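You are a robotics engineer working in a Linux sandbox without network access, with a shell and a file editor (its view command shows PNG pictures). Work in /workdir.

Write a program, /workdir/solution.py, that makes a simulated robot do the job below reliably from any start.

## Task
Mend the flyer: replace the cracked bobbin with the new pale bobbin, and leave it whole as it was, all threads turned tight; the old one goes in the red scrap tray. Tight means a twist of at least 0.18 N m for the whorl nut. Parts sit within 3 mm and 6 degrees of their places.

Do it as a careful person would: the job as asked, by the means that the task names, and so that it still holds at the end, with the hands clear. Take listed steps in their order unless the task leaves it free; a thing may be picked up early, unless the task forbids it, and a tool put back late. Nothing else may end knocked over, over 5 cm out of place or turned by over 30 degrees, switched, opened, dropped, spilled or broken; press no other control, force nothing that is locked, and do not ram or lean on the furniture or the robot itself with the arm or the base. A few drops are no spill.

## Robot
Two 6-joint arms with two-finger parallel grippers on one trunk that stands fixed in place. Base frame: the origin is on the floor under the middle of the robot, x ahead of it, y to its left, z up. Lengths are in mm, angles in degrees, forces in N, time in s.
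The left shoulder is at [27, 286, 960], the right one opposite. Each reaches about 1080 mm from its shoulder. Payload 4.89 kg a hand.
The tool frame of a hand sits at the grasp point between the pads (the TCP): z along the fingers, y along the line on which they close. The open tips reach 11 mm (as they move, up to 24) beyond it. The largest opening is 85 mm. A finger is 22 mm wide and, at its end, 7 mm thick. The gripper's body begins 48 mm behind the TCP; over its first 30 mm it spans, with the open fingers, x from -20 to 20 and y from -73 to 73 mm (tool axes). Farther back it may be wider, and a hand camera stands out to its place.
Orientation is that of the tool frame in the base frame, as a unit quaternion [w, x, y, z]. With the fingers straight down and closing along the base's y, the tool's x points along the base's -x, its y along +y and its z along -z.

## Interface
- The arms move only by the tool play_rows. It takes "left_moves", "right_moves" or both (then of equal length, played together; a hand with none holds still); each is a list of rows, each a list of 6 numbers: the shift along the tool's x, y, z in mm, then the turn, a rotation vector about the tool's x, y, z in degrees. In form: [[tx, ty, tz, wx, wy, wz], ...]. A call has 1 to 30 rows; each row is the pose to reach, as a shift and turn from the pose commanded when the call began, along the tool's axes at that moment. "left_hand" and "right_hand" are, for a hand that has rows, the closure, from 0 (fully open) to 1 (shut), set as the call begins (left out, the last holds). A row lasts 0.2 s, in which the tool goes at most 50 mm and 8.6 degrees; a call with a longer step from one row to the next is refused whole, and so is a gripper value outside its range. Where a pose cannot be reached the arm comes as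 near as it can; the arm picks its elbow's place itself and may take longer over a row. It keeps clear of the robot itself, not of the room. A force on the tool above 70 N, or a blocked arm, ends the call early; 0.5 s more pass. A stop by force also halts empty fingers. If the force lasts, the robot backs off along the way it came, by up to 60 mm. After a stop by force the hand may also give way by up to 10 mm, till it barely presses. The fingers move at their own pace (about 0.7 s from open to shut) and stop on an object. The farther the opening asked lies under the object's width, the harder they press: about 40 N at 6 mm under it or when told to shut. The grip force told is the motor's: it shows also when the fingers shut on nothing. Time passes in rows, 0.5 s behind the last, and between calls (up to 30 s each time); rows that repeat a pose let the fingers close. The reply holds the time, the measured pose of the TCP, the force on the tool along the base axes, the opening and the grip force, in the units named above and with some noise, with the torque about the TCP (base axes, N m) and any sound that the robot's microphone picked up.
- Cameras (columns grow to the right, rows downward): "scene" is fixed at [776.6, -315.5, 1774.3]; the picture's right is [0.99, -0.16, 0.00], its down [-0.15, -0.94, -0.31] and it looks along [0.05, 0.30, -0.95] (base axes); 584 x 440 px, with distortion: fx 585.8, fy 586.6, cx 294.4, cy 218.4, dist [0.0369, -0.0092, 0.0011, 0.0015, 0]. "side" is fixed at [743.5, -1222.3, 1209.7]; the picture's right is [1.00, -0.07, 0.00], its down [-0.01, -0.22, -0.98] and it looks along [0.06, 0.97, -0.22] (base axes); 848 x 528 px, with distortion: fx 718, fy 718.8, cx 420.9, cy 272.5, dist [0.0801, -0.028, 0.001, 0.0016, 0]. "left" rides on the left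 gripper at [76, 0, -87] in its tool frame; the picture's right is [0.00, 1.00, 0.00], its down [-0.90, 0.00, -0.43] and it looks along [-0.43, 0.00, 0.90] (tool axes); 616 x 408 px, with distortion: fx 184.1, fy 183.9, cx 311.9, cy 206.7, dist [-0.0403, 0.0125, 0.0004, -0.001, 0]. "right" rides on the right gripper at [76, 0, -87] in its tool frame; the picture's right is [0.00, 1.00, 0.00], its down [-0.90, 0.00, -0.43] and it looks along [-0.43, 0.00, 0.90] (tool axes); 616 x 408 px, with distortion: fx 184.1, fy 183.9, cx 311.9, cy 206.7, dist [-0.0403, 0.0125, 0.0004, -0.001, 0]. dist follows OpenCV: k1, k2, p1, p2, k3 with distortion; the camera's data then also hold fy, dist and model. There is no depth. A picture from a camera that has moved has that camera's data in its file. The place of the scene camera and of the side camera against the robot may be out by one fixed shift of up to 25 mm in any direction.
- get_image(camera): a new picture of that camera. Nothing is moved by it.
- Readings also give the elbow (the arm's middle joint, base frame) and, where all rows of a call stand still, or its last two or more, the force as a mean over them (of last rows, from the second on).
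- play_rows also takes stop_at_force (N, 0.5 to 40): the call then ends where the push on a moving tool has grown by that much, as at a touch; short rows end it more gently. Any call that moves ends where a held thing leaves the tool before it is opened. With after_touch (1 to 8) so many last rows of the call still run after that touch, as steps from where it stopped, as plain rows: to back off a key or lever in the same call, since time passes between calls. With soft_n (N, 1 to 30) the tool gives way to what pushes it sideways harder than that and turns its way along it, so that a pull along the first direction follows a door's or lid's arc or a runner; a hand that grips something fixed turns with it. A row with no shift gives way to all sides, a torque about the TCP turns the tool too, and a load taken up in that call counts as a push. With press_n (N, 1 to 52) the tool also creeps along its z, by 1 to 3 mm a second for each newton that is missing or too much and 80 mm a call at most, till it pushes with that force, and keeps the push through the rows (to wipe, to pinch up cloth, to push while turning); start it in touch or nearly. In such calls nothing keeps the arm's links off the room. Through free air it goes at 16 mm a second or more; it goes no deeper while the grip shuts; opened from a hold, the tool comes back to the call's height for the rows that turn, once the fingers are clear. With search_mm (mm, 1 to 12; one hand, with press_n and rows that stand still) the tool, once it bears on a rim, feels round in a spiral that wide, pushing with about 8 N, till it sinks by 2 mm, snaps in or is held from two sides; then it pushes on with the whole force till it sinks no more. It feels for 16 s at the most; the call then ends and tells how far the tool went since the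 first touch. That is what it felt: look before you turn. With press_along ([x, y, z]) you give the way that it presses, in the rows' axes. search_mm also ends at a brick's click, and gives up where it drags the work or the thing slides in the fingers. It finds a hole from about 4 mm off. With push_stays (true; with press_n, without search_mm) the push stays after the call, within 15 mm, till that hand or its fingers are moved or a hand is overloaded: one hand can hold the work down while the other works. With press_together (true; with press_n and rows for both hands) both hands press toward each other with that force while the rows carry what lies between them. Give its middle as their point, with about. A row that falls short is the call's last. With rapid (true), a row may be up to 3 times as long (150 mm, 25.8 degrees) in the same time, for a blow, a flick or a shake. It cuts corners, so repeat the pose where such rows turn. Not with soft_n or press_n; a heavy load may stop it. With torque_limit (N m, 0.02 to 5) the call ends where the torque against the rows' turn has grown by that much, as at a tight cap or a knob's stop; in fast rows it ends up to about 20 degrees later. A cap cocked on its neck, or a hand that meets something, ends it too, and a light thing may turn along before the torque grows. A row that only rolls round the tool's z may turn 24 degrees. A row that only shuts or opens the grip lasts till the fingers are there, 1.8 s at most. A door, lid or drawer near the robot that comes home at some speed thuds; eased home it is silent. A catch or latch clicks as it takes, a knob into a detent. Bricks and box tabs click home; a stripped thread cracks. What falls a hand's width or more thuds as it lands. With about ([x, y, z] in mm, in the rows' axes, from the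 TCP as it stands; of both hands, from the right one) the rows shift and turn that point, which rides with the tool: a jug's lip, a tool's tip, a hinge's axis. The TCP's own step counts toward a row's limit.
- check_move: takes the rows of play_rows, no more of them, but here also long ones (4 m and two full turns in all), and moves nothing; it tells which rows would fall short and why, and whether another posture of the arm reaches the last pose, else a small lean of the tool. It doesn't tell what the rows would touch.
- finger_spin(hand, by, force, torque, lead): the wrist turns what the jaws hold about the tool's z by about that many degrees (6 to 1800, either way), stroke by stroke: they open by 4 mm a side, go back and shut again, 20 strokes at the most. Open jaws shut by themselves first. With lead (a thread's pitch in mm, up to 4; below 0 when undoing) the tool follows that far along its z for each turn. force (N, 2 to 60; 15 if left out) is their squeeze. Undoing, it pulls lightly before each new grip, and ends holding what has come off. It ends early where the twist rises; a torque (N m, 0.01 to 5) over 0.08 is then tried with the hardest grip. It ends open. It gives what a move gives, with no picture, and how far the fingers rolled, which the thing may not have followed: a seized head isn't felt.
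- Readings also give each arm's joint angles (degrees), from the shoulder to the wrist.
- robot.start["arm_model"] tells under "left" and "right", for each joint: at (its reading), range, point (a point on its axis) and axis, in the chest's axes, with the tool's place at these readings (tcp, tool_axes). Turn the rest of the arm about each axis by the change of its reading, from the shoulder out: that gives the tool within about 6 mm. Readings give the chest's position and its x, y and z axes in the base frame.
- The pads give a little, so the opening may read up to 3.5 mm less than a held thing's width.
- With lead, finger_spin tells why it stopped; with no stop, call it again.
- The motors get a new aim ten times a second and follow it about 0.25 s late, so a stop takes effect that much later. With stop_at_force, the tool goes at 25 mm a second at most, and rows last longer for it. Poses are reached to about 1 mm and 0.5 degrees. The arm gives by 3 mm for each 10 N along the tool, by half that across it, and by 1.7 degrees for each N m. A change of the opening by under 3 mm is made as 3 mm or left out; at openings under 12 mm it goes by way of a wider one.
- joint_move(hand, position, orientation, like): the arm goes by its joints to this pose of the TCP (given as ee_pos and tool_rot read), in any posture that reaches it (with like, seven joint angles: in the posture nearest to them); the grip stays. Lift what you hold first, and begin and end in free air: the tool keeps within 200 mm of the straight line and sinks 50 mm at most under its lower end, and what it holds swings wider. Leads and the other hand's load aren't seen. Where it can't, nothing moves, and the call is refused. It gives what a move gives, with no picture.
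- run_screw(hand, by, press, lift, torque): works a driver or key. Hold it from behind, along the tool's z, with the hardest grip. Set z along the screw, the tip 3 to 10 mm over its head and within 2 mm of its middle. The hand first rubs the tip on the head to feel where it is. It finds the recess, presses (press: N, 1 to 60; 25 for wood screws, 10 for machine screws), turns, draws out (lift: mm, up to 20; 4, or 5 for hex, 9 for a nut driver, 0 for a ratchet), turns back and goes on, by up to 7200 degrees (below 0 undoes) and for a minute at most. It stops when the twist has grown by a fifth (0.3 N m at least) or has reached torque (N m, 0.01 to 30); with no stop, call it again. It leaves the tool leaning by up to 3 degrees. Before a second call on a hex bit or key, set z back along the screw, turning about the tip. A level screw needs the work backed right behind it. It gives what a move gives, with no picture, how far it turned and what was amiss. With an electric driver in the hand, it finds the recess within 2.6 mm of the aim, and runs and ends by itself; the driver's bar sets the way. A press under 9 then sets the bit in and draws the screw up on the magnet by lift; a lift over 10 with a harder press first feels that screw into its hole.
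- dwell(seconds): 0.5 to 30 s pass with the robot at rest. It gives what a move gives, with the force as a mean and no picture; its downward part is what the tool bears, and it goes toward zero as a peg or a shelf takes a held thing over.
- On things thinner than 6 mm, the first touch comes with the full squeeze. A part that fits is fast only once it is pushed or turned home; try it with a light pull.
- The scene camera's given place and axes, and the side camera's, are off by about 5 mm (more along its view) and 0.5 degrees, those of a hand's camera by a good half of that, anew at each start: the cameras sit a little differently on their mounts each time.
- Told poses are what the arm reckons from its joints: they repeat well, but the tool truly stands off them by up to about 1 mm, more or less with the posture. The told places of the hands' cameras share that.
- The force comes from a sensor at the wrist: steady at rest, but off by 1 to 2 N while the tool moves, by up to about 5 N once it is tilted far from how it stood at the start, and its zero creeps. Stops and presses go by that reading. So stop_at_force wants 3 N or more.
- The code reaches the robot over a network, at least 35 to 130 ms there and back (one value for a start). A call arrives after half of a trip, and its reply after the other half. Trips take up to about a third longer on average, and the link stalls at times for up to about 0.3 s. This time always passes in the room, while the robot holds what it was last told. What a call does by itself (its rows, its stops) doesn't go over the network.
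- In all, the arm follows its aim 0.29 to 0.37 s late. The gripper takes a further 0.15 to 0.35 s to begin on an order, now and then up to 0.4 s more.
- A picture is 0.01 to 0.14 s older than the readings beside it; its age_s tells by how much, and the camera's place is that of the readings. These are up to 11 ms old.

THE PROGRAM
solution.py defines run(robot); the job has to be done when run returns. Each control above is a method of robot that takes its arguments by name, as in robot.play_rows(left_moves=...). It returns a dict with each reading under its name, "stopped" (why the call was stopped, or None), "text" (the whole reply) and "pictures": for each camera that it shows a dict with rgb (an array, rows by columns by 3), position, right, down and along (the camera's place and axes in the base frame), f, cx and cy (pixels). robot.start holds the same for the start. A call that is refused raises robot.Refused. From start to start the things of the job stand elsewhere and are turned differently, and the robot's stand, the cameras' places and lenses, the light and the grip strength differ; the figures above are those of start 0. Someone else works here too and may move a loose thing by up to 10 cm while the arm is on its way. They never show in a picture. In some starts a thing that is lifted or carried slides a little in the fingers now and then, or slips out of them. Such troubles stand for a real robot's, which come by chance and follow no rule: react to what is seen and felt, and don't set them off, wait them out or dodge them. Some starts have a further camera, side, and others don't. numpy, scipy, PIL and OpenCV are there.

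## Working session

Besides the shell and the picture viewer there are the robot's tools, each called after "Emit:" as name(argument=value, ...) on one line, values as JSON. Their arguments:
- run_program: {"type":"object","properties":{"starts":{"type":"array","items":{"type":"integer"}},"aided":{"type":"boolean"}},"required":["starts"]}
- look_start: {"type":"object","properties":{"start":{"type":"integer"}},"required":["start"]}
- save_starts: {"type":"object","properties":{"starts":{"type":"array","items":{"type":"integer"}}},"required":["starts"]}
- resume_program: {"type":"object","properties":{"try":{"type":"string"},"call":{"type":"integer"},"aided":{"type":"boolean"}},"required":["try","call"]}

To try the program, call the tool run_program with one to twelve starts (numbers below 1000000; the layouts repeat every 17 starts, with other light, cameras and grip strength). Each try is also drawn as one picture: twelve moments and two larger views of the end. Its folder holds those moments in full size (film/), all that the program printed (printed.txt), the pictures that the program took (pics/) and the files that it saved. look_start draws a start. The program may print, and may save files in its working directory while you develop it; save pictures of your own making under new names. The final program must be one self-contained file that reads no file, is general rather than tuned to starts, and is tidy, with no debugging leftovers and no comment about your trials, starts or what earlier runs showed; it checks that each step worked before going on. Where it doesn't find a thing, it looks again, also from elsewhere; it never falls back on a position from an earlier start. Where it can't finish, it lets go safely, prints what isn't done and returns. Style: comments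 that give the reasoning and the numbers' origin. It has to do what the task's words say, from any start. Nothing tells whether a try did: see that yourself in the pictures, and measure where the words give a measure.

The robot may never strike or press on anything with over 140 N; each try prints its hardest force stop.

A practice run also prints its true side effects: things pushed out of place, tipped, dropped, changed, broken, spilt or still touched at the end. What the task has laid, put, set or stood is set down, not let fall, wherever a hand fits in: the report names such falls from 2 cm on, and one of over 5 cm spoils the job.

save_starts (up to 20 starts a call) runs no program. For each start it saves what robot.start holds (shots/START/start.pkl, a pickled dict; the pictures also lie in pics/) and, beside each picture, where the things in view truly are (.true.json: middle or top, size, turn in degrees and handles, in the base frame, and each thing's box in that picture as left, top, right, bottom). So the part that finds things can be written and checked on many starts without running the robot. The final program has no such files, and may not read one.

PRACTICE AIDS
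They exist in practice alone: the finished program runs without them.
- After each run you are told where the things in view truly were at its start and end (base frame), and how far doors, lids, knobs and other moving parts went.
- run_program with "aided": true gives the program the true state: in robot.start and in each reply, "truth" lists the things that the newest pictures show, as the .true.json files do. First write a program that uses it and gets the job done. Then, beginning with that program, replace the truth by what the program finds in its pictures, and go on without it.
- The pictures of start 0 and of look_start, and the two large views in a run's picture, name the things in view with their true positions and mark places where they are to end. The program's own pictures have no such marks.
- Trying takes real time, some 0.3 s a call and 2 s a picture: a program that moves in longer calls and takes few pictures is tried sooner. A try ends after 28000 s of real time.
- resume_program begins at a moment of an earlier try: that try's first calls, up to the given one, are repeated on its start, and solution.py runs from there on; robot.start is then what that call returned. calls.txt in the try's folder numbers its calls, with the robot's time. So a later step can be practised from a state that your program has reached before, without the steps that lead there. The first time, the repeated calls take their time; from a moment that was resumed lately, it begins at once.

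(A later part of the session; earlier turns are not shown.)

```bash
cd /workdir && wc -l src/*.py && cat src/a_vision.py
```

```text
   477 src/a_vision.py
   193 src/b_hand.py
   221 src/c_bench.py
   557 src/d_job.py
  1448 src/whole.py
  2896 total
"""Mend the spinning flyer: swap its cracked bobbin for the pale one.

The flyer stands on a wooden block with its spindle upright. The leaflet beside it gives the
stack, from below: bobbin, nylon spacer, grooved whorl (wide step down), whorl nut (collar down).
One hand unscrews the nut, parks nut, whorl and spacer on the work board, stands the cracked
bobbin in the scrap tray, builds the stack up again and tightens the nut by the wrist's torque.
The other hand only helps with a part that has rolled out of reach or landed upside down.

Things are found by fitting their known outlines to the edges in the pictures.
Lengths are in mm, angles in degrees, forces in N and torques in N m; places are in the base frame.
"""
from contextlib import suppress
from dataclasses import dataclass
from functools import cached_property, lru_cache
from itertools import count, product

import cv2
import numpy as np
from scipy.optimize import least_squares
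from scipy.spatial.transform import Rotation

UP = np.array([0.0, 0.0, 1.0])

# The workplace. Sizes are (length, width, height).
BOARD_SIZE = (700.0, 340.0, 8.0)
BLOCK_SIZE = (150.0, 110.0, 28.0)       # the flyer's wooden block; the spindle is at its middle
TRAY_SIZE = (128.0, 128.0, 30.0)
TRAY_FLOOR = 4.0
WORK_HEIGHT = 748.0                     # the board on a 740 mm table: a guess until it is touched
SPINDLE_TIP = 177.0                     # above the board
# What a hand must keep off, as (height of the top, size): spindle, U-shaped frame, the thumb screw
# on either side, and the block, taken 4 mm lower so that a part lying on it can still be gripped.
FLYER_BULK = ((SPINDLE_TIP, (10, 10, 150)), (121, (128, 18, 80)), (22, (16, 136, 22)), (24, (150, 110, 24)))

# The nut.
PITCH, THREAD_LENGTH = 1.0, 6.0         # M6, right-handed
STROKE = 329.0                          # nearly all that the wrist can turn
TIGHT = 0.30                            # 0.18 is asked, and the wrist's reading scatters by 0.03
HOLD_DOWN = 4.0                         # a push of 9 N: by its weight alone the flyer slips at 0.4 N m

# The hands.
PARKED = np.array([420.0, 470.0, 1180.0])       # the left hand, before its shoulder and out of the way
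MEETING = np.array([500.0, 0.0, 1130.0])        # where the hands meet, with their wrists above the flyer
STANDOFF = 45.0                                 # the straight way to and from a part
LANDING = 10.0                                  # leaning fingers may touch down that much before their load
ATTEMPTS = 7

# The share of a part's outline that must lie on edges: a part gives 0.5 to 0.9, clutter under 0.3.
LIKELY = 0.42

# Colours, as ranges of log(red / green), log(green / blue) and log(brightness / the board's),
# after the camera's cast is taken out by the board's blue. White is (0, 0).
BOARD_TINT = np.array([-0.25, -0.19])
BLUE = ((-0.60, -0.12), (-0.40, -0.06), (-1.2, 0.45))
WOOD = ((0.08, 0.30), (0.20, 0.42), (-0.25, 0.7))
RED = ((0.60, 2.00), (-0.10, 0.30), (-2.5, 0.1))


class Stuck(Exception):
    """The job cannot go on; the text says why."""


class Setback(Exception):
    """A step has failed in a way that a new look and another try may mend."""


# ------------------------------------------------------------------------------------ geometry

def unit(vectors):
    return vectors / np.maximum(np.linalg.norm(vectors, axis=-1, keepdims=True), 1e-9)


def bearing(degrees):
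    """The level unit vector that points this many degrees left of the base's x."""
    return np.array([np.cos(np.radians(degrees)), np.sin(np.radians(degrees)), 0.0])


def azimuth(vector):
    return float(np.degrees(np.arctan2(vector[1], vector[0])))


def apart(a, b):
    """Level distance."""
    return np.linalg.norm(np.asarray(a)[..., :2] - np.asarray(b)[..., :2], axis=-1)


def at_height(point, z):
    return np.array([point[0], point[1], z], float)


def square_grid(half, step):
    ticks = np.arange(-(half // step), half // step + 1) * step
    return np.stack(np.meshgrid(ticks, ticks, [0.0]), axis=-1)[:, :, 0]


@dataclass
class Box:
    """An upright box, by the middle of its top face."""
    top: np.ndarray
    yaw: float
    size: tuple

    @property
    def axes(self):
        return np.array([bearing(self.yaw), bearing(self.yaw + 90), UP])

    def inset(self, points):
        """How far points lie inside the outline, seen from above (below 0: outside)."""
        local = np.abs((points - self.top) @ self.axes[:2].T)
        return (np.array(self.size[:2]) / 2 - local).min(axis=-1)

    def distance(self, points):
        """Signed distance of points from the box."""
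        half = np.array(self.size) / 2
        beyond = np.abs((points - self.top + half[2] * UP) @ self.axes.T) - half
        return np.linalg.norm(np.maximum(beyond, 0), axis=-1) + np.minimum(beyond.max(axis=-1), 0)

    def outline(self):
        """Points and tangents along the edges of the top face."""
        along = np.linspace(-0.9, 0.9, 25)[:, None]
        a, b = self.axes[:2] * np.array(self.size[:2])[:, None] / 2
        points = np.vstack([a + along * b, along * b - a, b + along * a, along * a - b])
        return self.top + points, np.repeat(unit(np.array([b, a])), 2 * len(along), axis=0)


@dataclass
class Pose:
    """Where a round part is: its middle, and its axis from foot to top."""
    centre: np.ndarray
    axis: np.ndarray

    @property
    def lean(self):
        return float(np.degrees(np.arccos(np.clip(self.axis[2], -1, 1))))


@dataclass(frozen=True)
class Part:
    """A turned part with a bore. Heights along its axis count from its middle."""
    name: str
    steps: tuple        # (from, to, radius) of each cylinder, from the foot up
    bore: float         # radius
    colour: tuple
    seat: float         # height of its middle above the board when it is on the spindle
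    rim: float          # height of the middle of the rim that the fingers take
    bite: float         # how far the fingertips go past that: they stay 2.5 mm or more off its foot
    reversible: bool    # both ends are alike

    @property
    def half(self):
        return self.steps[-1][1]

    @property
    def radius(self):
        return max(radius for _, _, radius in self.steps)

    @property
    def opening(self):
        """The gap with which the fingers come and go: 8 mm clear on either side."""
        return 2 * self.radius + 16

    def depth_below(self, axis):
        """How far its lowest point lies under its middle."""
        level = np.sqrt(max(0.0, 1 - axis[2] ** 2))
        return max(r * level - z * axis[2] for low, high, r in self.steps for z in (low, high))

    def distance(self, pose, points):
        """Signed distance of points from the part (a little short off its corners)."""
        offset = points - pose.centre
        z = offset @ pose.axis
        r = np.sqrt(np.maximum((offset ** 2).sum(axis=-1) - z ** 2, 0))
        return np.min([np.maximum(r - radius, np.maximum(low - z, z - high))
                       for low, high, radius in self.steps], axis=0)

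    def hides(self, pose, points, eye):
        """Which of the points the part hides from the eye."""
        way = np.arange(1.5, np.linalg.norm(points - pose.centre, axis=1).max() + 50, 1.5)
        rays = points[:, None] + way[:, None] * unit(eye - points)[:, None]
        return (self.distance(pose, rays) < -0.3).any(axis=1)

    def circles(self, pose, eye, rings, each=32):
        """Points and tangents of the circles (height, radius) about the axis."""
        side = unit(np.cross(pose.axis, eye - pose.centre))
        angles = np.linspace(0, 2 * np.pi, each, endpoint=False)[:, None]
        radial = np.cos(angles) * np.cross(side, pose.axis) + np.sin(angles) * side
        points = np.vstack([pose.centre + z * pose.axis + r * radial for z, r in rings])
        return points, np.tile(np.cross(pose.axis, radial), (len(rings), 1))

    def outline(self, pose, eye):
        """Points and tangents of all that draws an edge: mouths of the bore, corners, flanks."""
        rings = [(-self.half, self.bore), (self.half, self.bore)]
        radii = [0] + [radius for _, _, radius in self.steps] + [0]
        for (low, high, radius), below, above in zip(self.steps, radii, radii[2:]):
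            rings += [(z, radius) for z, next_to in ((low, below), (high, above)) if radius > next_to]
        points, tangents = self.circles(pose, eye, rings)
        across = np.cross(pose.axis, eye - pose.centre)
        side, front = unit(across), unit(np.cross(across, pose.axis))
        flanks = []
        for (low, high, radius), sign in product(self.steps, (-1, 1)):
            cos = min(1.0, radius / max(np.linalg.norm(across), 1e-9))
            radial = cos * front + sign * np.sqrt(1 - cos ** 2) * side
            flanks += [pose.centre + z * pose.axis + radius * radial
                       for z in np.arange(low + 1.5, high, 3.0)]
        return np.vstack([points, flanks]), np.vstack([tangents, [pose.axis] * len(flanks)])

    def skin(self, pose, eye):
        """Points of the surface that show its colour to the eye, away from the outline."""
        sight = unit(eye - pose.centre)
        patches = []
        if abs(sight @ pose.axis) > 0.4:
            end = -1 if sight @ pose.axis > 0 else 0
            z = np.sign(sight @ pose.axis) * self.half
            patches.append(self.circles(pose, eye, [(z, (self.steps[end][2] + self.bore) / 2)], 16)[0])
        if abs(sight @ pose.axis) < 0.7:
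            rings = [(z, r) for low, high, r in self.steps for z in np.arange(low + 3, high - 1, 3.0)]
            patches.append(self.circles(pose, eye, rings, 1)[0])
        return np.vstack(patches)

    def resting_axes(self):
        """The ways in which it can lie on a level surface."""
        lying = [bearing(a) for a in range(0, 180 if self.reversible else 360, 12)]
        return [UP] + ([] if self.reversible else [-UP]) + lying

    def leaning_axes(self):
        """The other ways, so closely spaced that its corners move by 10 mm from one to the next."""
        rings = int(np.ceil(np.hypot(self.radius, self.half) * np.pi / 2 / 10))
        leans = np.arange(1, rings) * np.pi / 2 / rings
        axes = [np.cos(lean) * UP + np.sin(lean) * bearing(angle) for lean in leans
                for angle in np.linspace(0, 360, int(4 * rings * np.sin(lean)) + 1, endpoint=False)]
        return axes if self.reversible else axes + [-axis for axis in axes]


BOBBIN_STEPS = ((-40, -31.5, 28), (-31.5, 31.5, 11), (31.5, 40, 28))
OLD_BOBBIN = Part("cracked bobbin", BOBBIN_STEPS, bore=5.7, seat=96, rim=35.5, bite=11, reversible=True,
                  colour=((0.02, 0.18), (0.02, 0.17), (-1.0, 0.25)))
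NEW_BOBBIN = Part("pale bobbin", BOBBIN_STEPS, bore=5.7, seat=96, rim=35.5, bite=11, reversible=True,
                  colour=((-0.03, 0.23), (0.05, 0.40), (0.0, 0.9)))
SPACER = Part("nylon spacer", ((-4, 4, 12.9),), bore=5.8, seat=140, rim=0.5, bite=2, reversible=True,
              colour=((-0.09, 0.07), (-0.07, 0.09), (-0.2, 1.0)))
WHORL = Part("grooved whorl", ((-9, -2, 28), (-2, 9, 20.4)), bore=3.8, seat=154, rim=-4, bite=2,
             reversible=False, colour=((0.26, 0.65), (0.12, 0.42), (-1.0, 0.25)))
NUT = Part("whorl nut", ((-7, -3, 8), (-3, 7, 12.6)), bore=3.8, seat=170, rim=2, bite=6,
           reversible=False, colour=((-0.04, 0.30), (0.20, 1.10), (-0.9, 0.9)))


# -------------------------------------------------------------------------------------- seeing

class View:
    """A picture with its camera. mount corrects the told place (mm) and axes (degrees)."""
    DIRECTIONS = 8      # edges are told apart by their direction, in so many classes

    def __init__(self, picture, mount=np.zeros(6)):
        self.picture, self.mount = picture, mount
        self.axes = np.array([picture["right"], picture["down"], picture["along"]], float)
        self.eye = picture["position"] + mount[:3] @ self.axes
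        self.image = cv2.GaussianBlur(np.asarray(picture["rgb"], np.float32), (0, 0), 0.6)
        self.open = np.zeros(self.image.shape[:2], np.uint8)     # 1 where the room shows
        self.open[2:-2, 2:-2] = 1

    def mask(self, corners):
        """Leave out what lies behind the convex body with these corners."""
        hull = cv2.convexHull(self.project(corners).round().astype(np.int32))
        cv2.fillConvexPoly(self.open, hull, 0)
        cv2.polylines(self.open, [hull], True, 0, 3)

    def project(self, points, mount=None):
        mount = self.mount if mount is None else mount
        seen = (points - self.picture["position"]) @ self.axes.T - mount[:3]
        seen = seen @ Rotation.from_rotvec(mount[3:], degrees=True).as_matrix()
        depth = np.maximum(seen[..., 2], 1.0)
        x, y = np.clip(seen[..., 0] / depth, -3, 3), np.clip(seen[..., 1] / depth, -3, 3)
        k1, k2, p1, p2, k3 = self.picture.get("dist", np.zeros(5))
        r2 = np.minimum(x * x + y * y, 5.0)     # the lens model holds only within the picture
        gain = 1 + r2 * (k1 + r2 * (k2 + r2 * k3))
        u = x * gain + 2 * p1 * x * y + p2 * (r2 + 2 * x * x)
        v = y * gain + p1 * (r2 + 2 * y * y) + 2 * p2 * x * y
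        return np.stack([self.picture["cx"] + self.picture["f"] * u,
                         self.picture["cy"] + self.picture.get("fy", self.picture["f"]) * v], axis=-1)

    def pixel_size(self, point):
        return max((point - self.eye) @ self.axes[2], 50.0) / self.picture["f"]

    def read(self, layer, pixels):
        """Nearest values of a layer, which may be finer than the picture."""
        scale = layer.shape[0] / self.open.shape[0]
        index = ((pixels + 0.5) * scale).astype(int)
        return layer[index[..., 1].clip(0, layer.shape[0] - 1), index[..., 0].clip(0, layer.shape[1] - 1)]

    @cached_property
    def tint(self):
        """Each pixel in the terms of the colour ranges. The largest blue patch is the board."""
        red, green, blue = np.log(self.image + 5).transpose(2, 0, 1)
        tint = np.dstack([red - green, green - blue, green])
        smooth = cv2.blur(tint, (5, 5))
        bluish = (smooth[..., 0] + smooth[..., 1] < -0.27) & (smooth[..., 1] < -0.05) & (green > 4)
        patches, labels, stats, _ = cv2.connectedComponentsWithStats(bluish.astype(np.uint8))
        if patches < 2:
            return tint - (0, 0, np.median(green))
        board = labels == 1 + stats[1:, cv2.CC_STAT_AREA].argmax()
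        return tint - np.median(smooth[board], axis=0) + (*BOARD_TINT, 0)

    def likeness(self, colour):
        """1 where a pixel has the colour, fading to 0 outside its ranges."""
        low, high = np.array(colour).T
        beyond = np.maximum(0, np.maximum(low - self.tint, self.tint - high)) / (0.04, 0.04, 0.15)
        if high[2] > 0.6:       # a light thing may be burnt out, and then shows no colour
            beyond[self.image[..., 1] > 245] = 0
        return np.exp(-0.5 * (beyond ** 2).sum(axis=-1)).astype(np.float32)

    @cached_property
    def edge_distance(self):
        """Pixels to the nearest edge of each direction, on a grid of half pixels."""
        fine = cv2.resize(self.image, None, fx=2, fy=2, interpolation=cv2.INTER_CUBIC)
        dx, dy = cv2.Sobel(fine, cv2.CV_32F, 1, 0), cv2.Sobel(fine, cv2.CV_32F, 0, 1)
        channel = (dx ** 2 + dy ** 2).argmax(axis=2)[..., None]
        dx, dy = (np.take_along_axis(d, channel, 2)[..., 0] for d in (dx, dy))
        # Sobel gives 4 for one grey level a pixel here; the grain stays under 4 levels.
        edges = cv2.Canny(dx.astype(np.int16), dy.astype(np.int16), 16, 28, L2gradient=True) > 0
        direction = np.arctan2(dy, dx) / np.pi
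        layers = []
        for k in range(self.DIRECTIONS):
            alike = np.abs((direction - k / self.DIRECTIONS + 0.5) % 1 - 0.5) < 1.1 / self.DIRECTIONS
            distance = cv2.distanceTransform((~(edges & alike)).astype(np.uint8), cv2.DIST_L2, 3)
            layers.append(np.minimum(distance / 2, 99).astype(np.float16))
        return layers

    def normals(self, points, tangents, mount=None):
        """Normals of an outline in the picture, as long as 1 mm of it looks there."""
        along = 10 * (self.project(points + 0.1 * tangents, mount) - self.project(points, mount))
        return np.column_stack([-along[:, 1], along[:, 0]])

    def edge_match(self, points, tangents, shifts, slack):
        """For each shift of an outline, the share of it within about slack pixels of an edge.

        The direction that fares worst counts, or any narrow strip would pass for a lying disc.
        """
        normals = self.normals(points, tangents)
        angles = np.arctan2(normals[:, 1], normals[:, 0])
        classes = np.round(angles / np.pi * self.DIRECTIONS) % self.DIRECTIONS
        pixels = self.project(shifts[:, None] + points)
        misses = np.zeros(pixels.shape[:2])
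        for k, layer in enumerate(self.edge_distance):
            misses[:, classes == k] = self.read(layer, pixels[:, classes == k])
        shown = self.read(self.open, pixels)
        directions = np.arange(self.DIRECTIONS) * np.pi / self.DIRECTIONS
        weights = np.linalg.norm(normals, axis=1)[:, None] * np.cos(angles[:, None] - directions) ** 2
        hits = (np.exp(-0.5 * (misses / slack) ** 2) * shown) @ weights
        return (hits / np.maximum(shown @ weights, 0.6 * weights.sum(axis=0) + 1e-9)).min(axis=1)

    def snap(self, points, tangents, reach, mount=None):
        """The strongest edge within reach pixels across the outline, at each of its points.

        Gives the edges' pixels and the outline's normals, which are zero where there is no edge.
        """
        pixels, normals = self.project(points, mount), unit(self.normals(points, tangents, mount))
        offsets = np.arange(-reach - 0.75, reach + 0.8, 0.25)
        lines = (pixels[:, None] + offsets[:, None] * normals[:, None]).astype(np.float32)
        colours = cv2.remap(self.image, lines[..., 0], lines[..., 1], cv2.INTER_CUBIC)
        slope = np.linalg.norm(colours[:, 4:] - colours[:, :-4], axis=2)
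        inner = slope[:, 1:-1]
        peaks = inner * (inner >= slope[:, :-2]) * (inner >= slope[:, 2:])
        edges = pixels + offsets[3:-3][peaks.argmax(axis=1)][:, None] * normals
        found = (peaks.max(axis=1) > 6) * self.read(self.open, edges) * self.read(self.open, pixels)
        return edges, normals * found[:, None]


def fit_edges(views, model, shown, spread, reaches, mount=lambda change: None):
    """The change of a model's numbers that lays its outline on the edges in all the views.

    model(change, view) gives points and tangents, shown(change, view, points) those not hidden.
    spread is how far each number may be off; reaches are the search widths of the rounds.
    """
    change = np.zeros(len(spread))
    for reach in reaches:
        targets = []
        for view in views:
            points, tangents = model(change, view)
            edges, normals = view.snap(points, tangents, reach, mount(change))
            targets.append((view, edges, normals * shown(change, view, points)[:, None]))

        def misses(trial, targets=targets):
            across = [((view.project(model(trial, view)[0], mount(trial)) - edges) * normals).sum(axis=1)
                      for view, edges, normals in targets]
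            return np.concatenate(across + [0.3 * trial / spread] * 4)

        change = least_squares(misses, change, loss="cauchy", f_scale=max(0.4, reach / 3),
                               diff_step=None, xtol=1e-3, ftol=1e-4).x
    return change


def find_box(view, colour, size, top, radius, yaws, allowed=None):
    """The box within radius of top that has the colour inside its edges and not outside, or None."""
    step, band = 3.0, 12.0
    margin = np.hypot(size[0], size[1]) / 2 + band
    grid = top + square_grid(radius + margin, step)
    pixels = view.project(grid)
    plan = (view.read(view.likeness(colour), pixels) - 0.5) * view.read(view.open, pixels)
    usable = (apart(grid, top) <= radius) & (True if allowed is None else allowed(grid))
    best, found = 0.25, None    # a clear box gives 0.6 to 0.8, a half hidden one 0.3
    for yaw in yaws:
        inset = Box(np.zeros(3), yaw, size).inset(square_grid(margin, step))
        inside, outside = (inset > 0) & (inset < band), (inset <= 0) & (inset > -band)
        kernel = inside / inside.sum() - outside / outside.sum()
        match = np.where(usable, cv2.filter2D(plan.astype(np.float32), -1, kernel), -1)
        if match.max() > best:
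            best, found = match.max(), Box(grid.reshape(-1, 3)[match.argmax()].copy(), yaw, size)
    return found


def match_part(view, part, pose, shifts=np.zeros((1, 3)), slack=0.8, likeness=None):
    """How well the part's outline and colour agree with the view (0 to 1), for each shift."""
    likeness = view.likeness(part.colour) if likeness is None else likeness
    colour = view.read(likeness, view.project(shifts[:, None] + part.skin(pose, view.eye))).mean(axis=1)
    match = np.zeros(len(shifts))
    likely = colour > 0.25
    if likely.any():
        points, tangents = part.outline(pose, view.eye)
        shown = ~part.hides(pose, points, view.eye)
        match[likely] = view.edge_match(points[shown], tangents[shown], shifts[likely], slack)
    return match * np.minimum(1, colour / 0.7)


def fit_part(views, part, pose, shifts, swings, reaches=(3, 1.5, 1.5)):
    """Refine a pose. Each of shifts moves its middle and each of swings its axis, by as much as
    they may be off."""
    ways = np.array([[*shift, 0, 0, 0] for shift in shifts] + [[0, 0, 0, *swing] for swing in swings])

    def moved(change):
        return Pose(pose.centre + change @ ways[:, :3], unit(pose.axis + change @ ways[:, 3:]))

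    return moved(fit_edges(views, lambda change, view: part.outline(moved(change), view.eye),
                           lambda change, view, points: ~part.hides(moved(change), points, view.eye),
                           np.ones(len(ways)), reaches))


def fit_resting(views, part, pose, reaches=(3, 1.5, 1.5)):
    """Refine a pose that keeps its height and its lean."""
    return fit_part(views, part, pose, 10 * np.eye(3)[:2], [0.2 * np.cross(UP, pose.axis)], reaches)


def guess_part(view, part, near, radius, axes, floor, slack=1.3):
    """The three likeliest poses of the part within radius of near, right to about slack pixels.

    floor(points) is the height of what it would lie on. The outline changes with the line of
    sight, so it is drawn anew for each tile of the area.
    """
    likeness = view.likeness(part.colour) * view.open
    tile = 60.0
    tiles = near + square_grid(radius + tile / 2 - 1, tile).reshape(-1, 3)
    found = []
    for middle in tiles[apart(tiles, near) < radius + tile / 2]:
        middle = at_height(middle, floor(middle))
        step = 1.15 * slack * view.pixel_size(middle + part.half * UP)
        shifts = square_grid((tile + step) / 2, step).reshape(-1, 3)
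        shifts[:, 2] = floor(middle + shifts) - middle[2]
        for axis in axes:
            centre = middle + part.depth_below(axis) * UP
            match = match_part(view, part, Pose(centre, axis), shifts, slack, likeness)
            if match.max() > 0:
                found.append((match.max(), Pose(centre + shifts[match.argmax()], axis)))
    poses = []
    for _, pose in sorted(found, key=lambda entry: -entry[0]):
        if len(poses) < 3 and not any(apart(pose.centre, other.centre) < 10
                                      and pose.axis @ other.axis > 0.8 for other in poses):
            poses.append(pose)
    return poses


def search_part(view, part, near, radius, axes, floor):
    """The match and the pose that fits best, if the view shows the part there; else (0, None)."""
    poses = [fit_resting([view], part, pose, (2, 1.5))
             for pose in guess_part(view, part, near, radius, axes, floor)]
    return best_of((match_part(view, part, pose)[0], pose) for pose in poses)


def best_of(matches):
    return max((entry for entry in matches if entry[0] > LIKELY), key=lambda entry: entry[0], default=(0, None))
```

```bash
cd /workdir && cat src/b_hand.py src/c_bench.py
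```

```text
# -------------------------------------------------------------------------------------- moving

def finger_reach(gap):
    """How far the fingertips stand beyond the TCP; they swing forward as they close."""
    return float(np.interp(gap, [0, 26, 40, 56, 70, 85], [23.8, 23.6, 22.4, 19.7, 16.2, 10.8]))


def gripper_pieces(gap):
    """Corners of the gripper's convex pieces in the tool frame: two pads, two links, the body."""
    tip, inner = finger_reach(gap), gap / 2
    pad = list(product((-11, 11), (inner, inner + 7), (tip, tip - 38)))
    link = [(x * side, y, z) for side in (-1, 1) for x, y, z in (
        (11, inner + 8, tip - 12), (13, inner + 22, tip - 40), (13, inner, tip - 38),
        (20, max(inner + 31, 62), -55), (20, 73, -78), (20, 10, -78))]
    body = np.array(list(product((-20, 20), (-40, 40), (-48, -78))))
    return [np.array(piece) * (1, side, 1) for piece in (pad, link) for side in (-1, 1)] + [body]


@lru_cache
def hand_spheres(gap):
    """The whole hand as spheres (x, y, z, radius) in the tool frame."""
    points = np.vstack([(piece[:, None] + piece).reshape(-1, 3) / 2 for piece in gripper_pieces(gap)])
    housing = [(0, 0, -110, 42), (0, 0, -150, 45), (0, 0, -190, 45), (45, 0, -110, 20)]
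    camera = [(76, y, -97, 22) for y in (-22, 0, 22)]
    return np.vstack([np.pad(np.unique(points, axis=0), ((0, 0), (0, 1))), housing, camera])


def tool_pose(pose, held, closing):
    """The tool's position and rotation at which a part, held so, is at pose."""
    def frame(axis, across):
        normal = unit(np.cross(axis, across))
        return np.column_stack([axis, np.cross(normal, axis), normal])

    rotation = frame(pose.axis, closing) @ frame(held.axis, np.eye(3)[1]).T
    return pose.centre - rotation @ held.centre, rotation


class Hand:
    """One arm with its gripper and camera."""
    # From the arm model: upper arm and forearm together, then the wrist's three links.
    STRETCH, SIDEWAYS, KNUCKLE, TOOL = 817.0, 134.0, 100.0, 242.0
    ROLL_LIMIT = 166.0      # the last joint turns 175 either way
    OPEN = 85.0

    def __init__(self, robot, side):
        self.robot, self.side, self.reply = robot, side, robot.start
        self.sign = 1 if side == "left" else -1
        self.shoulder = np.add(robot.start["chest position"], robot.start["arm_model"][side]["point"][0])
        self.mount, self.calibrated = np.zeros(6), False
        self.load, self.held = None, None       # the part in the fingers, and its pose in the tool frame

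    def reading(self, name):
        return np.array(self.reply[f"{self.side}_{name}"], float)

    @property
    def position(self):
        return self.reading("ee_pos")

    @property
    def rotation(self):
        return Rotation.from_quat(np.roll(self.reading("tool_rot"), -1)).as_matrix()

    @property
    def gap(self):
        return float(self.reading("finger_gap"))

    @property
    def load_pose(self):
        return Pose(self.position + self.rotation @ self.held.centre, self.rotation @ self.held.axis)

    def hold(self, part, pose):
        """Note that the fingers have shut on the part, which is at pose."""
        self.load = part
        self.held = Pose((pose.centre - self.position) @ self.rotation, pose.axis @ self.rotation)
        self.check_load()

    def check_load(self):
        part = self.load
        if part and (abs(self.gap - 2 * part.radius) > 5 or self.reading("grip_force") < 5
                     or "left the tool" in (self.reply["stopped"] or "")):
            self.load = None
            raise Setback(f"the {part.name} is not in the fingers")

    def wrist(self, position, pointing):
        """The wrist's three joints, from the tool back, and the axis of the middle one.

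        That axis shrinks from unit length to zero as the wrist nears its singular posture.
        """
        last = position - self.TOOL * pointing
        swing = np.degrees(np.arcsin(min(1.0, self.SIDEWAYS / apart(last, self.shoulder))))
        across = bearing(azimuth(last - self.shoulder) + self.sign * swing + 90)
        bend = np.cross(pointing, across)
        middle = last - self.KNUCKLE * unit(bend)
        return np.array([last, middle, middle + self.sign * self.SIDEWAYS * across]), bend

    def slack(self, position, pointing=-UP):
        """How far the arm is from being stretched, folded up or singular there."""
        joints, bend = self.wrist(position, pointing)
        span = np.linalg.norm(joints[2] - self.shoulder)
        return min(self.STRETCH - span, span - 190, 1000 * (np.linalg.norm(bend) - 0.45))

    def roll(self, position, rotation):
        """The last joint's angle at a pose, about the tool's z."""
        bend = self.wrist(position, rotation[:, 2])[1]
        return float(np.degrees(np.arctan2(bend @ rotation[:, 1], -bend @ rotation[:, 0])))

    def rolled(self, position, roll, pointing=-UP):
        """The rotation with that angle; at 0 the camera is on the side of the shoulder."""
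        back = -unit(self.wrist(position, pointing)[1])
        x = Rotation.from_rotvec(roll * pointing, degrees=True).apply(back)
        return np.column_stack([x, np.cross(pointing, x), pointing])

    def within_reach(self, position):
        """The nearest place at that height where the hand can point straight down."""
        outward = bearing(azimuth(position - self.shoulder))
        places = (position + shift * outward for shift in sorted(range(-900, 400, 10), key=abs))
        return next(place for place in places if self.slack(place) > 20)

    def play(self, rows, gap=None, **options):
        """Play rows; True if a touch or a torque that was asked for has ended them."""
        options[f"{self.side}_moves"] = np.asarray(rows, float).tolist()
        if gap is not None:
            options[f"{self.side}_hand"] = float(np.clip(1 - gap / self.OPEN, 0, 1))
        self.reply = self.robot.play_rows(**options)
        self.check_load()
        stopped = self.reply["stopped"]
        if stopped and "asked" not in stopped:
            raise Setback(f"the {self.side} arm was stopped: {stopped}")
        return bool(stopped)

    def grip(self, gap):
        self.load = None
        self.play([np.zeros(6)], gap)

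    def move(self, position, rotation=None, step=45.0, **options):
        """Go in a straight line; True if a touch has ended the move.

        The last joint goes straight from its angle to the new one, so it never meets its limits.
        """
        start, before = self.position, self.rotation
        after = before if rotation is None else rotation
        swing = Rotation.align_vectors([after[:, 2]], [before[:, 2]])[0].as_rotvec()
        rolls = self.roll(start, before), self.roll(position, after)
        for rows in count(int(np.linalg.norm(position - start) / step) + 1):
            shares = np.linspace(0, 1, rows + 1)
            points = start + np.outer(shares, position - start)
            pointing = Rotation.from_rotvec(np.outer(shares, swing)).apply(before[:, 2])
            frames = Rotation.from_matrix(
                list(map(self.rolled, points, np.interp(shares, (0, 1), rolls), pointing)))
            if np.degrees((frames[:-1].inv() * frames[1:]).magnitude()).max() < 8.4:
                break
            if rows > 300:
                raise Stuck(f"the {self.side} arm has no smooth way to {position.round()}")
        for first in range(0, rows, 20):        # 20 rows turn by less than half a turn
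            these, origin = slice(first + 1, first + 21), frames[first].inv()
            if self.play(np.hstack([origin.apply(points[these] - points[first]),
                                    (origin * frames[these]).as_rotvec(degrees=True)]), **options):
                return True
            if np.linalg.norm(self.position - points[these][-1]) > 8:
                raise Setback(f"the {self.side} arm fell short of {position.round()}")
        return False

    def settle(self, position, rotation, **options):
        """Move, and take out the error that a long move leaves."""
        self.move(position, rotation, **options)
        if np.linalg.norm(self.position - position) > 0.5:
            self.move(position, rotation)

    def feel(self, position, rotation=None, step=2.0, force=4.0):
        """Creep toward a place; True at a touch. Rows of 2 mm overrun it by 3 mm, or 10 N."""
        return self.move(position, rotation, step, stop_at_force=force)

    def push(self, depth):
        """Aim deeper along the fingers, and stand still for a mean of the force: 2 to 3 N for each mm."""
        self.play([(0, 0, depth, 0, 0, 0)] * 2)

    def twist(self, angle, step=23.6, lead=0.0, **options):
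        """Roll about the tool's z, and advance by lead for each turn; True if a torque has ended it."""
        rows = int(np.ceil(abs(angle) / step))
        each = np.array([0, 0, lead / 360, 0, 0, 1]) * angle / max(rows, 1)
        return any(self.play(np.outer(range(1, min(30, rows - done) + 1), each), **options)
                   for done in range(0, rows, 30))

    def look(self, past_load=True):
        """A view from the hand's camera, without the gripper and, if wanted, without its load."""
        view = View(self.robot.get_image(camera=self.side)["pictures"][self.side], self.mount)
        for piece in gripper_pieces(self.gap):
            view.mask(self.position + piece @ self.rotation.T)
        if self.load and past_load:
            view.mask(self.load.outline(self.load_pose, view.eye)[0])
        return view


# ------------------------------------------------------------------------------- the workplace

class Bench:
    """What is known of the workplace, and the choices that follow from it."""

    def __init__(self, board, flyer, tray):
        self.board, self.flyer, self.tray = board, flyer, tray
        self.stack = {part: part.seat for part in (OLD_BOBBIN, SPACER, WHORL, NUT)}     # with their heights
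        self.loose = {}                                                                 # with their poses

    @classmethod
    def seen_in(cls, view):
        """The bench if the view shows board, flyer and tray, else None."""
        middle = view.eye + view.axes[2] * (WORK_HEIGHT - view.eye[2]) / view.axes[2][2]
        board = find_box(view, BLUE, BOARD_SIZE, middle, 450, range(0, 180, 2))
        if not board:
            return None
        flyer, tray = (find_box(view, colour, size, board.top + size[2] * UP, 380, range(0, 180, 4),
                                lambda points: board.inset(points) > 0)
                       for colour, size in ((WOOD, BLOCK_SIZE), (RED, TRAY_SIZE)))
        if not (flyer and tray):
            return None
        bench = cls(board, flyer, tray)
        _, pose = search_part(view, NEW_BOBBIN, board.top, 400, [UP], lambda _: bench.level)
        if pose:
            bench.loose[NEW_BOBBIN] = pose
        return bench

    @property
    def level(self):
        return self.board.top[2]

    def set_level(self, level):
        rise = level - self.level
        for point in [self.board.top, self.flyer.top, self.tray.top] + [p.centre for p in self.loose.values()]:
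            point[2] += rise

    def on_spindle(self, height):
        return at_height(self.flyer.top, self.level + height)

    def seat(self, part):
        return Pose(self.on_spindle(part.seat), UP)

    @property
    def poses(self):
        return {part: Pose(self.on_spindle(height), UP) for part, height in self.stack.items()} | self.loose

    def forget(self, part):
        self.stack.pop(part, None)
        self.loose.pop(part, None)

    def remember(self, part, pose):
        if apart(pose.centre, self.flyer.top) < part.bore:
            self.stack[part] = max(part.seat, pose.centre[2] - self.level)
        else:
            self.loose[part] = pose

    def floor(self, points, margin=0.0):
        """The height of block, tray floor, board or table under the points."""
        over = [box.inset(points) > -margin for box in (self.flyer, self.tray, self.board)]
        return self.level + np.select(over, [BLOCK_SIZE[2], TRAY_FLOOR, 0], -BOARD_SIZE[2])

    def resting(self, part, point, axis=UP, above=0.0):
        return Pose(at_height(point, self.floor(point) + part.depth_below(axis) + above), axis)

    def room(self, points, but=None):
        """The distance of the points from all that stands on the board, but for one part."""
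        fixed = [Box(self.on_spindle(top), self.flyer.yaw, size).distance(points) for top, size in FLYER_BULK]
        walls = np.maximum(np.abs(self.tray.inset(points) - 2) - 2, points[..., 2] - self.tray.top[2])
        parts = [part.distance(pose, points) for part, pose in self.poses.items() if part is not but]
        return np.min(fixed + [walls] + parts, axis=0)

    def before_leaflet(self, points, part, centre):
        """The distance of the points from the leaflet, wherever it may stand.

        It stands 25 mm or more behind the board, and behind the part, and leans back by 25 degrees.
        """
        back = self.board.axes[1] * np.sign(self.board.axes[1] @ self.board.top)
        foot = max(self.board.top @ back + BOARD_SIZE[1] / 2 + 25, centre @ back + part.radius + 4)
        lean = np.radians(25)
        return (foot - points @ back) * np.cos(lean) + (points[..., 2] - self.level) * np.sin(lean)

    def in_sight(self, points, eye):
        rays = points[:, None] + np.arange(6.0, 220, 4)[:, None] * unit(eye - points)[:, None]
        return self.room(rays).min(axis=1) > 0

    def track(self, box, colour, views):
        """Follow a box, which may have been moved by 100 mm; False if the views don't show it."""
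        found = (find_box(view, colour, box.size, box.top, 130, box.yaw + np.arange(-40, 41, 4))
                 for view in views)
        rough = next(filter(None, found), None)
        if not rough:
            return False

        def moved(change):
            return Box(rough.top + (*change[:2], 0), rough.yaw + change[2], box.size)

        fine = moved(fit_edges(views, lambda change, view: moved(change).outline(),
                               lambda change, view, points: self.in_sight(points, view.eye),
                               np.array([10, 10, 5]), (5, 3, 1.5, 1.5)))
        box.top, box.yaw = fine.top, fine.yaw
        return True

    def news(self, part, before, now):
        """The places where the part's colour has turned up between two views, the largest first."""
        grid = self.board.top + square_grid(600, 2)
        grid[..., 2] = self.floor(grid) + part.half
        changed = (np.abs(cv2.blur(now.tint - before.tint, (3, 3))) > (0.07, 0.07, 0.15)).any(axis=2)
        fresh = (changed & (now.likeness(part.colour) > 0.3)) * now.open
        plan = cv2.morphologyEx(now.read(fresh, now.project(grid)), cv2.MORPH_OPEN, np.ones((3, 3)))
        _, _, stats, middles = cv2.connectedComponentsWithStats(cv2.dilate(plan, np.ones((7, 7))))
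        largest = 1 + np.argsort(-stats[1:, cv2.CC_STAT_AREA])
        places = [grid[int(row), int(column)] for column, row in middles[largest]]
        return [place for place in places
                if all(apart(place, pose.centre) > other.radius for other, pose in self.loose.items())]

    def possible(self, part, pose):
        """Whether something could bear the part there (unlike its picture on the leaflet), and no
        other part is known to be in that place."""
        support = min(self.room(pose.centre), pose.centre[2] - self.floor(pose.centre, part.radius))
        return (support < np.hypot(part.radius, part.half) + 3
                and all(other.distance(there, pose.centre) > 0 for other, there in self.poses.items()))

    def find(self, part, views, near):
        """The part's pose, if two of the views agree on it within 30 mm of near; else None."""
        level = [self.seat(part)] if apart(near, self.flyer.top) < 40 else []
        rough = list(level)
        for view in views:
            level += guess_part(view, part, near, 30, part.resting_axes(), self.floor)
            for pose in guess_part(view, part, near, 30, part.resting_axes() + part.leaning_axes(), self.floor, 2.5):
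                # One view leaves open how high it lies: the others settle that.
                sight = view.eye - pose.centre
                shifts = np.outer(np.arange(-30, 50, 2), sight / sight[2])
                match = sum(match_part(other, part, pose, shifts, 2.5) for other in views)
                rough.append(Pose(pose.centre + shifts[match.argmax()], pose.axis))
        # Mostly it lies level. A pose in which it is propped on something must fit clearly better.
        fitted = ([(1.0, fit_resting(views, part, pose)) for pose in level]
                  + [(0.88, fit_part(views, part, pose, 10 * np.eye(3), 0.2 * np.eye(3), (4, 2.5, 1.5)))
                     for pose in rough])
        _, found = best_of((credit * sorted(match_part(view, part, pose)[0] for view in views)[-2], pose)
                           for credit, pose in fitted if self.possible(part, pose))
        if found and part.reversible and found.axis[2] < 0:
            return Pose(found.centre, -found.axis)
        return found

    def free_spot(self, part, hands):
        """A spot on the board with room around it, off the edges and in reach of the hands."""
        spots = self.board.top + square_grid(350, 15).reshape(-1, 3)
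        spots = spots[self.board.inset(spots) > 45]
        slack = np.array([min(hand.slack(spot + height * UP) for hand in hands for height in (20, 285))
                          for spot in spots])
        room = self.room(spots + 4 * UP, part)
        merit = (np.minimum(room, 110) + 3 * np.minimum(room, 70) + 3 * np.minimum(slack, 20)
                 + 0.6 * np.minimum(self.board.inset(spots), 130) - 0.1 * apart(spots, self.flyer.top))
        return spots[merit.argmax()]

    def way_out(self, part):
        """The level shift that takes a part farthest from what is around it."""
        pose = self.loose[part]
        ways = 35 * np.array([bearing(angle) for angle in range(0, 360, 15)])
        points = pose.centre + np.linspace(0.3, 1, 4)[:, None, None] * ways
        room = np.minimum(self.room(points, part), self.before_leaflet(points, part, pose.centre))
        room = np.minimum(room, np.abs(self.board.inset(points)))
        return ways[room.sum(axis=0).argmax()]

    def ease(self, hand, part, pose, position, rotation, shut=False):
        """How well the hand can get to a tool pose at the part: the more the better; 0 if not."""
        pointing, roll = rotation[:, 2], hand.roll(position, rotation)
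        back = position - STANDOFF * pointing
        way = [position, (position + back) / 2, back, at_height(back, max(back[2], self.travel_height(part)))]
        slack = min(hand.slack(place, pointing) for place in way)
        if slack < 12 or abs(roll) > Hand.ROLL_LIMIT:
            return 0.0
        spheres = np.vstack([hand_spheres(gap) for gap in ([0] if shut else [part.opening, 2 * part.radius - 3])])
        points = np.array([np.vstack([place + spheres[:, :3] @ rotation.T, hand.wrist(place, pointing)[0]])
                           for place in way])
        radii = np.append(spheres[:, 3], [65] * 3)
        # A loaded hand has to make do with the hold it has got; it lowers its load by feel.
        radii += -2 if hand.load else 2.2
        room = (np.minimum(self.room(points, part), self.before_leaflet(points, part, pose.centre)) - radii).min()
        if min(room, (points[..., 2] - radii - self.floor(points, 2)).min()) < 0:
            return 0.0
        # It also turns as little as it can; an empty hand leaves its wrist the most play.
        wanted = hand.roll(hand.position, hand.rotation) if hand.load else 0
        return min(room, 25) + min(slack, 200) / 20 + (360 - abs(roll - wanted)) / 20

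    def approach(self, hand, part, pose, held):
        """The best tool pose for the part at pose, held so, or None. The fingers close level."""
        upright = abs(pose.axis[2]) > 0.999
        closings = range(0, 360, 15) if upright else azimuth(pose.axis) + np.array([-90, 90])
        choices = [tool_pose(pose, held, bearing(closing)) for closing in closings]
        ease = [self.ease(hand, part, pose, *choice) if choice[1][2, 2] < -0.4 else 0 for choice in choices]
        return choices[np.argmax(ease)] if max(ease) > 0 else None

    def plan(self, part, goals, hands, steepest=180):
        """A hand, a hold and one of the goals such that the part can be taken and put there."""
        pose = self.poses[part]
        for hand, held in product(hands, holds(part, pose.lean, steepest)):
            if self.approach(hand, part, pose, held):
                for goal in goals:
                    if self.approach(hand, part, goal, held):
                        return hand, held, goal
        return None

    def travel_height(self, load=None):
        """The height of the TCP at which the hand and its load pass over the spindle."""
        return self.level + SPINDLE_TIP + max(60, 25 + 2 * load.half if load else 0)


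def holds(part, lean=0.0, steepest=180):
    """Ways to hold a part that leans so, as its pose in the tool frame; upright fingers first.

    A hand that leans keeps its lower corner off the floor by taking the rim with that corner.
    """
    pitches = sorted(range(-steepest, steepest + 1, 10), key=lambda pitch: abs(abs(pitch) - lean))
    for pitch, bite, shift in product(pitches, (part.bite, part.bite / 3), (0, -6, 6)):
        axis = np.array([np.sin(np.radians(pitch)), 0, -np.cos(np.radians(pitch))])
        rim = np.array([shift, 0, finger_reach(2 * part.radius) - bite])
        yield Pose(rim - part.rim * axis, axis)
```

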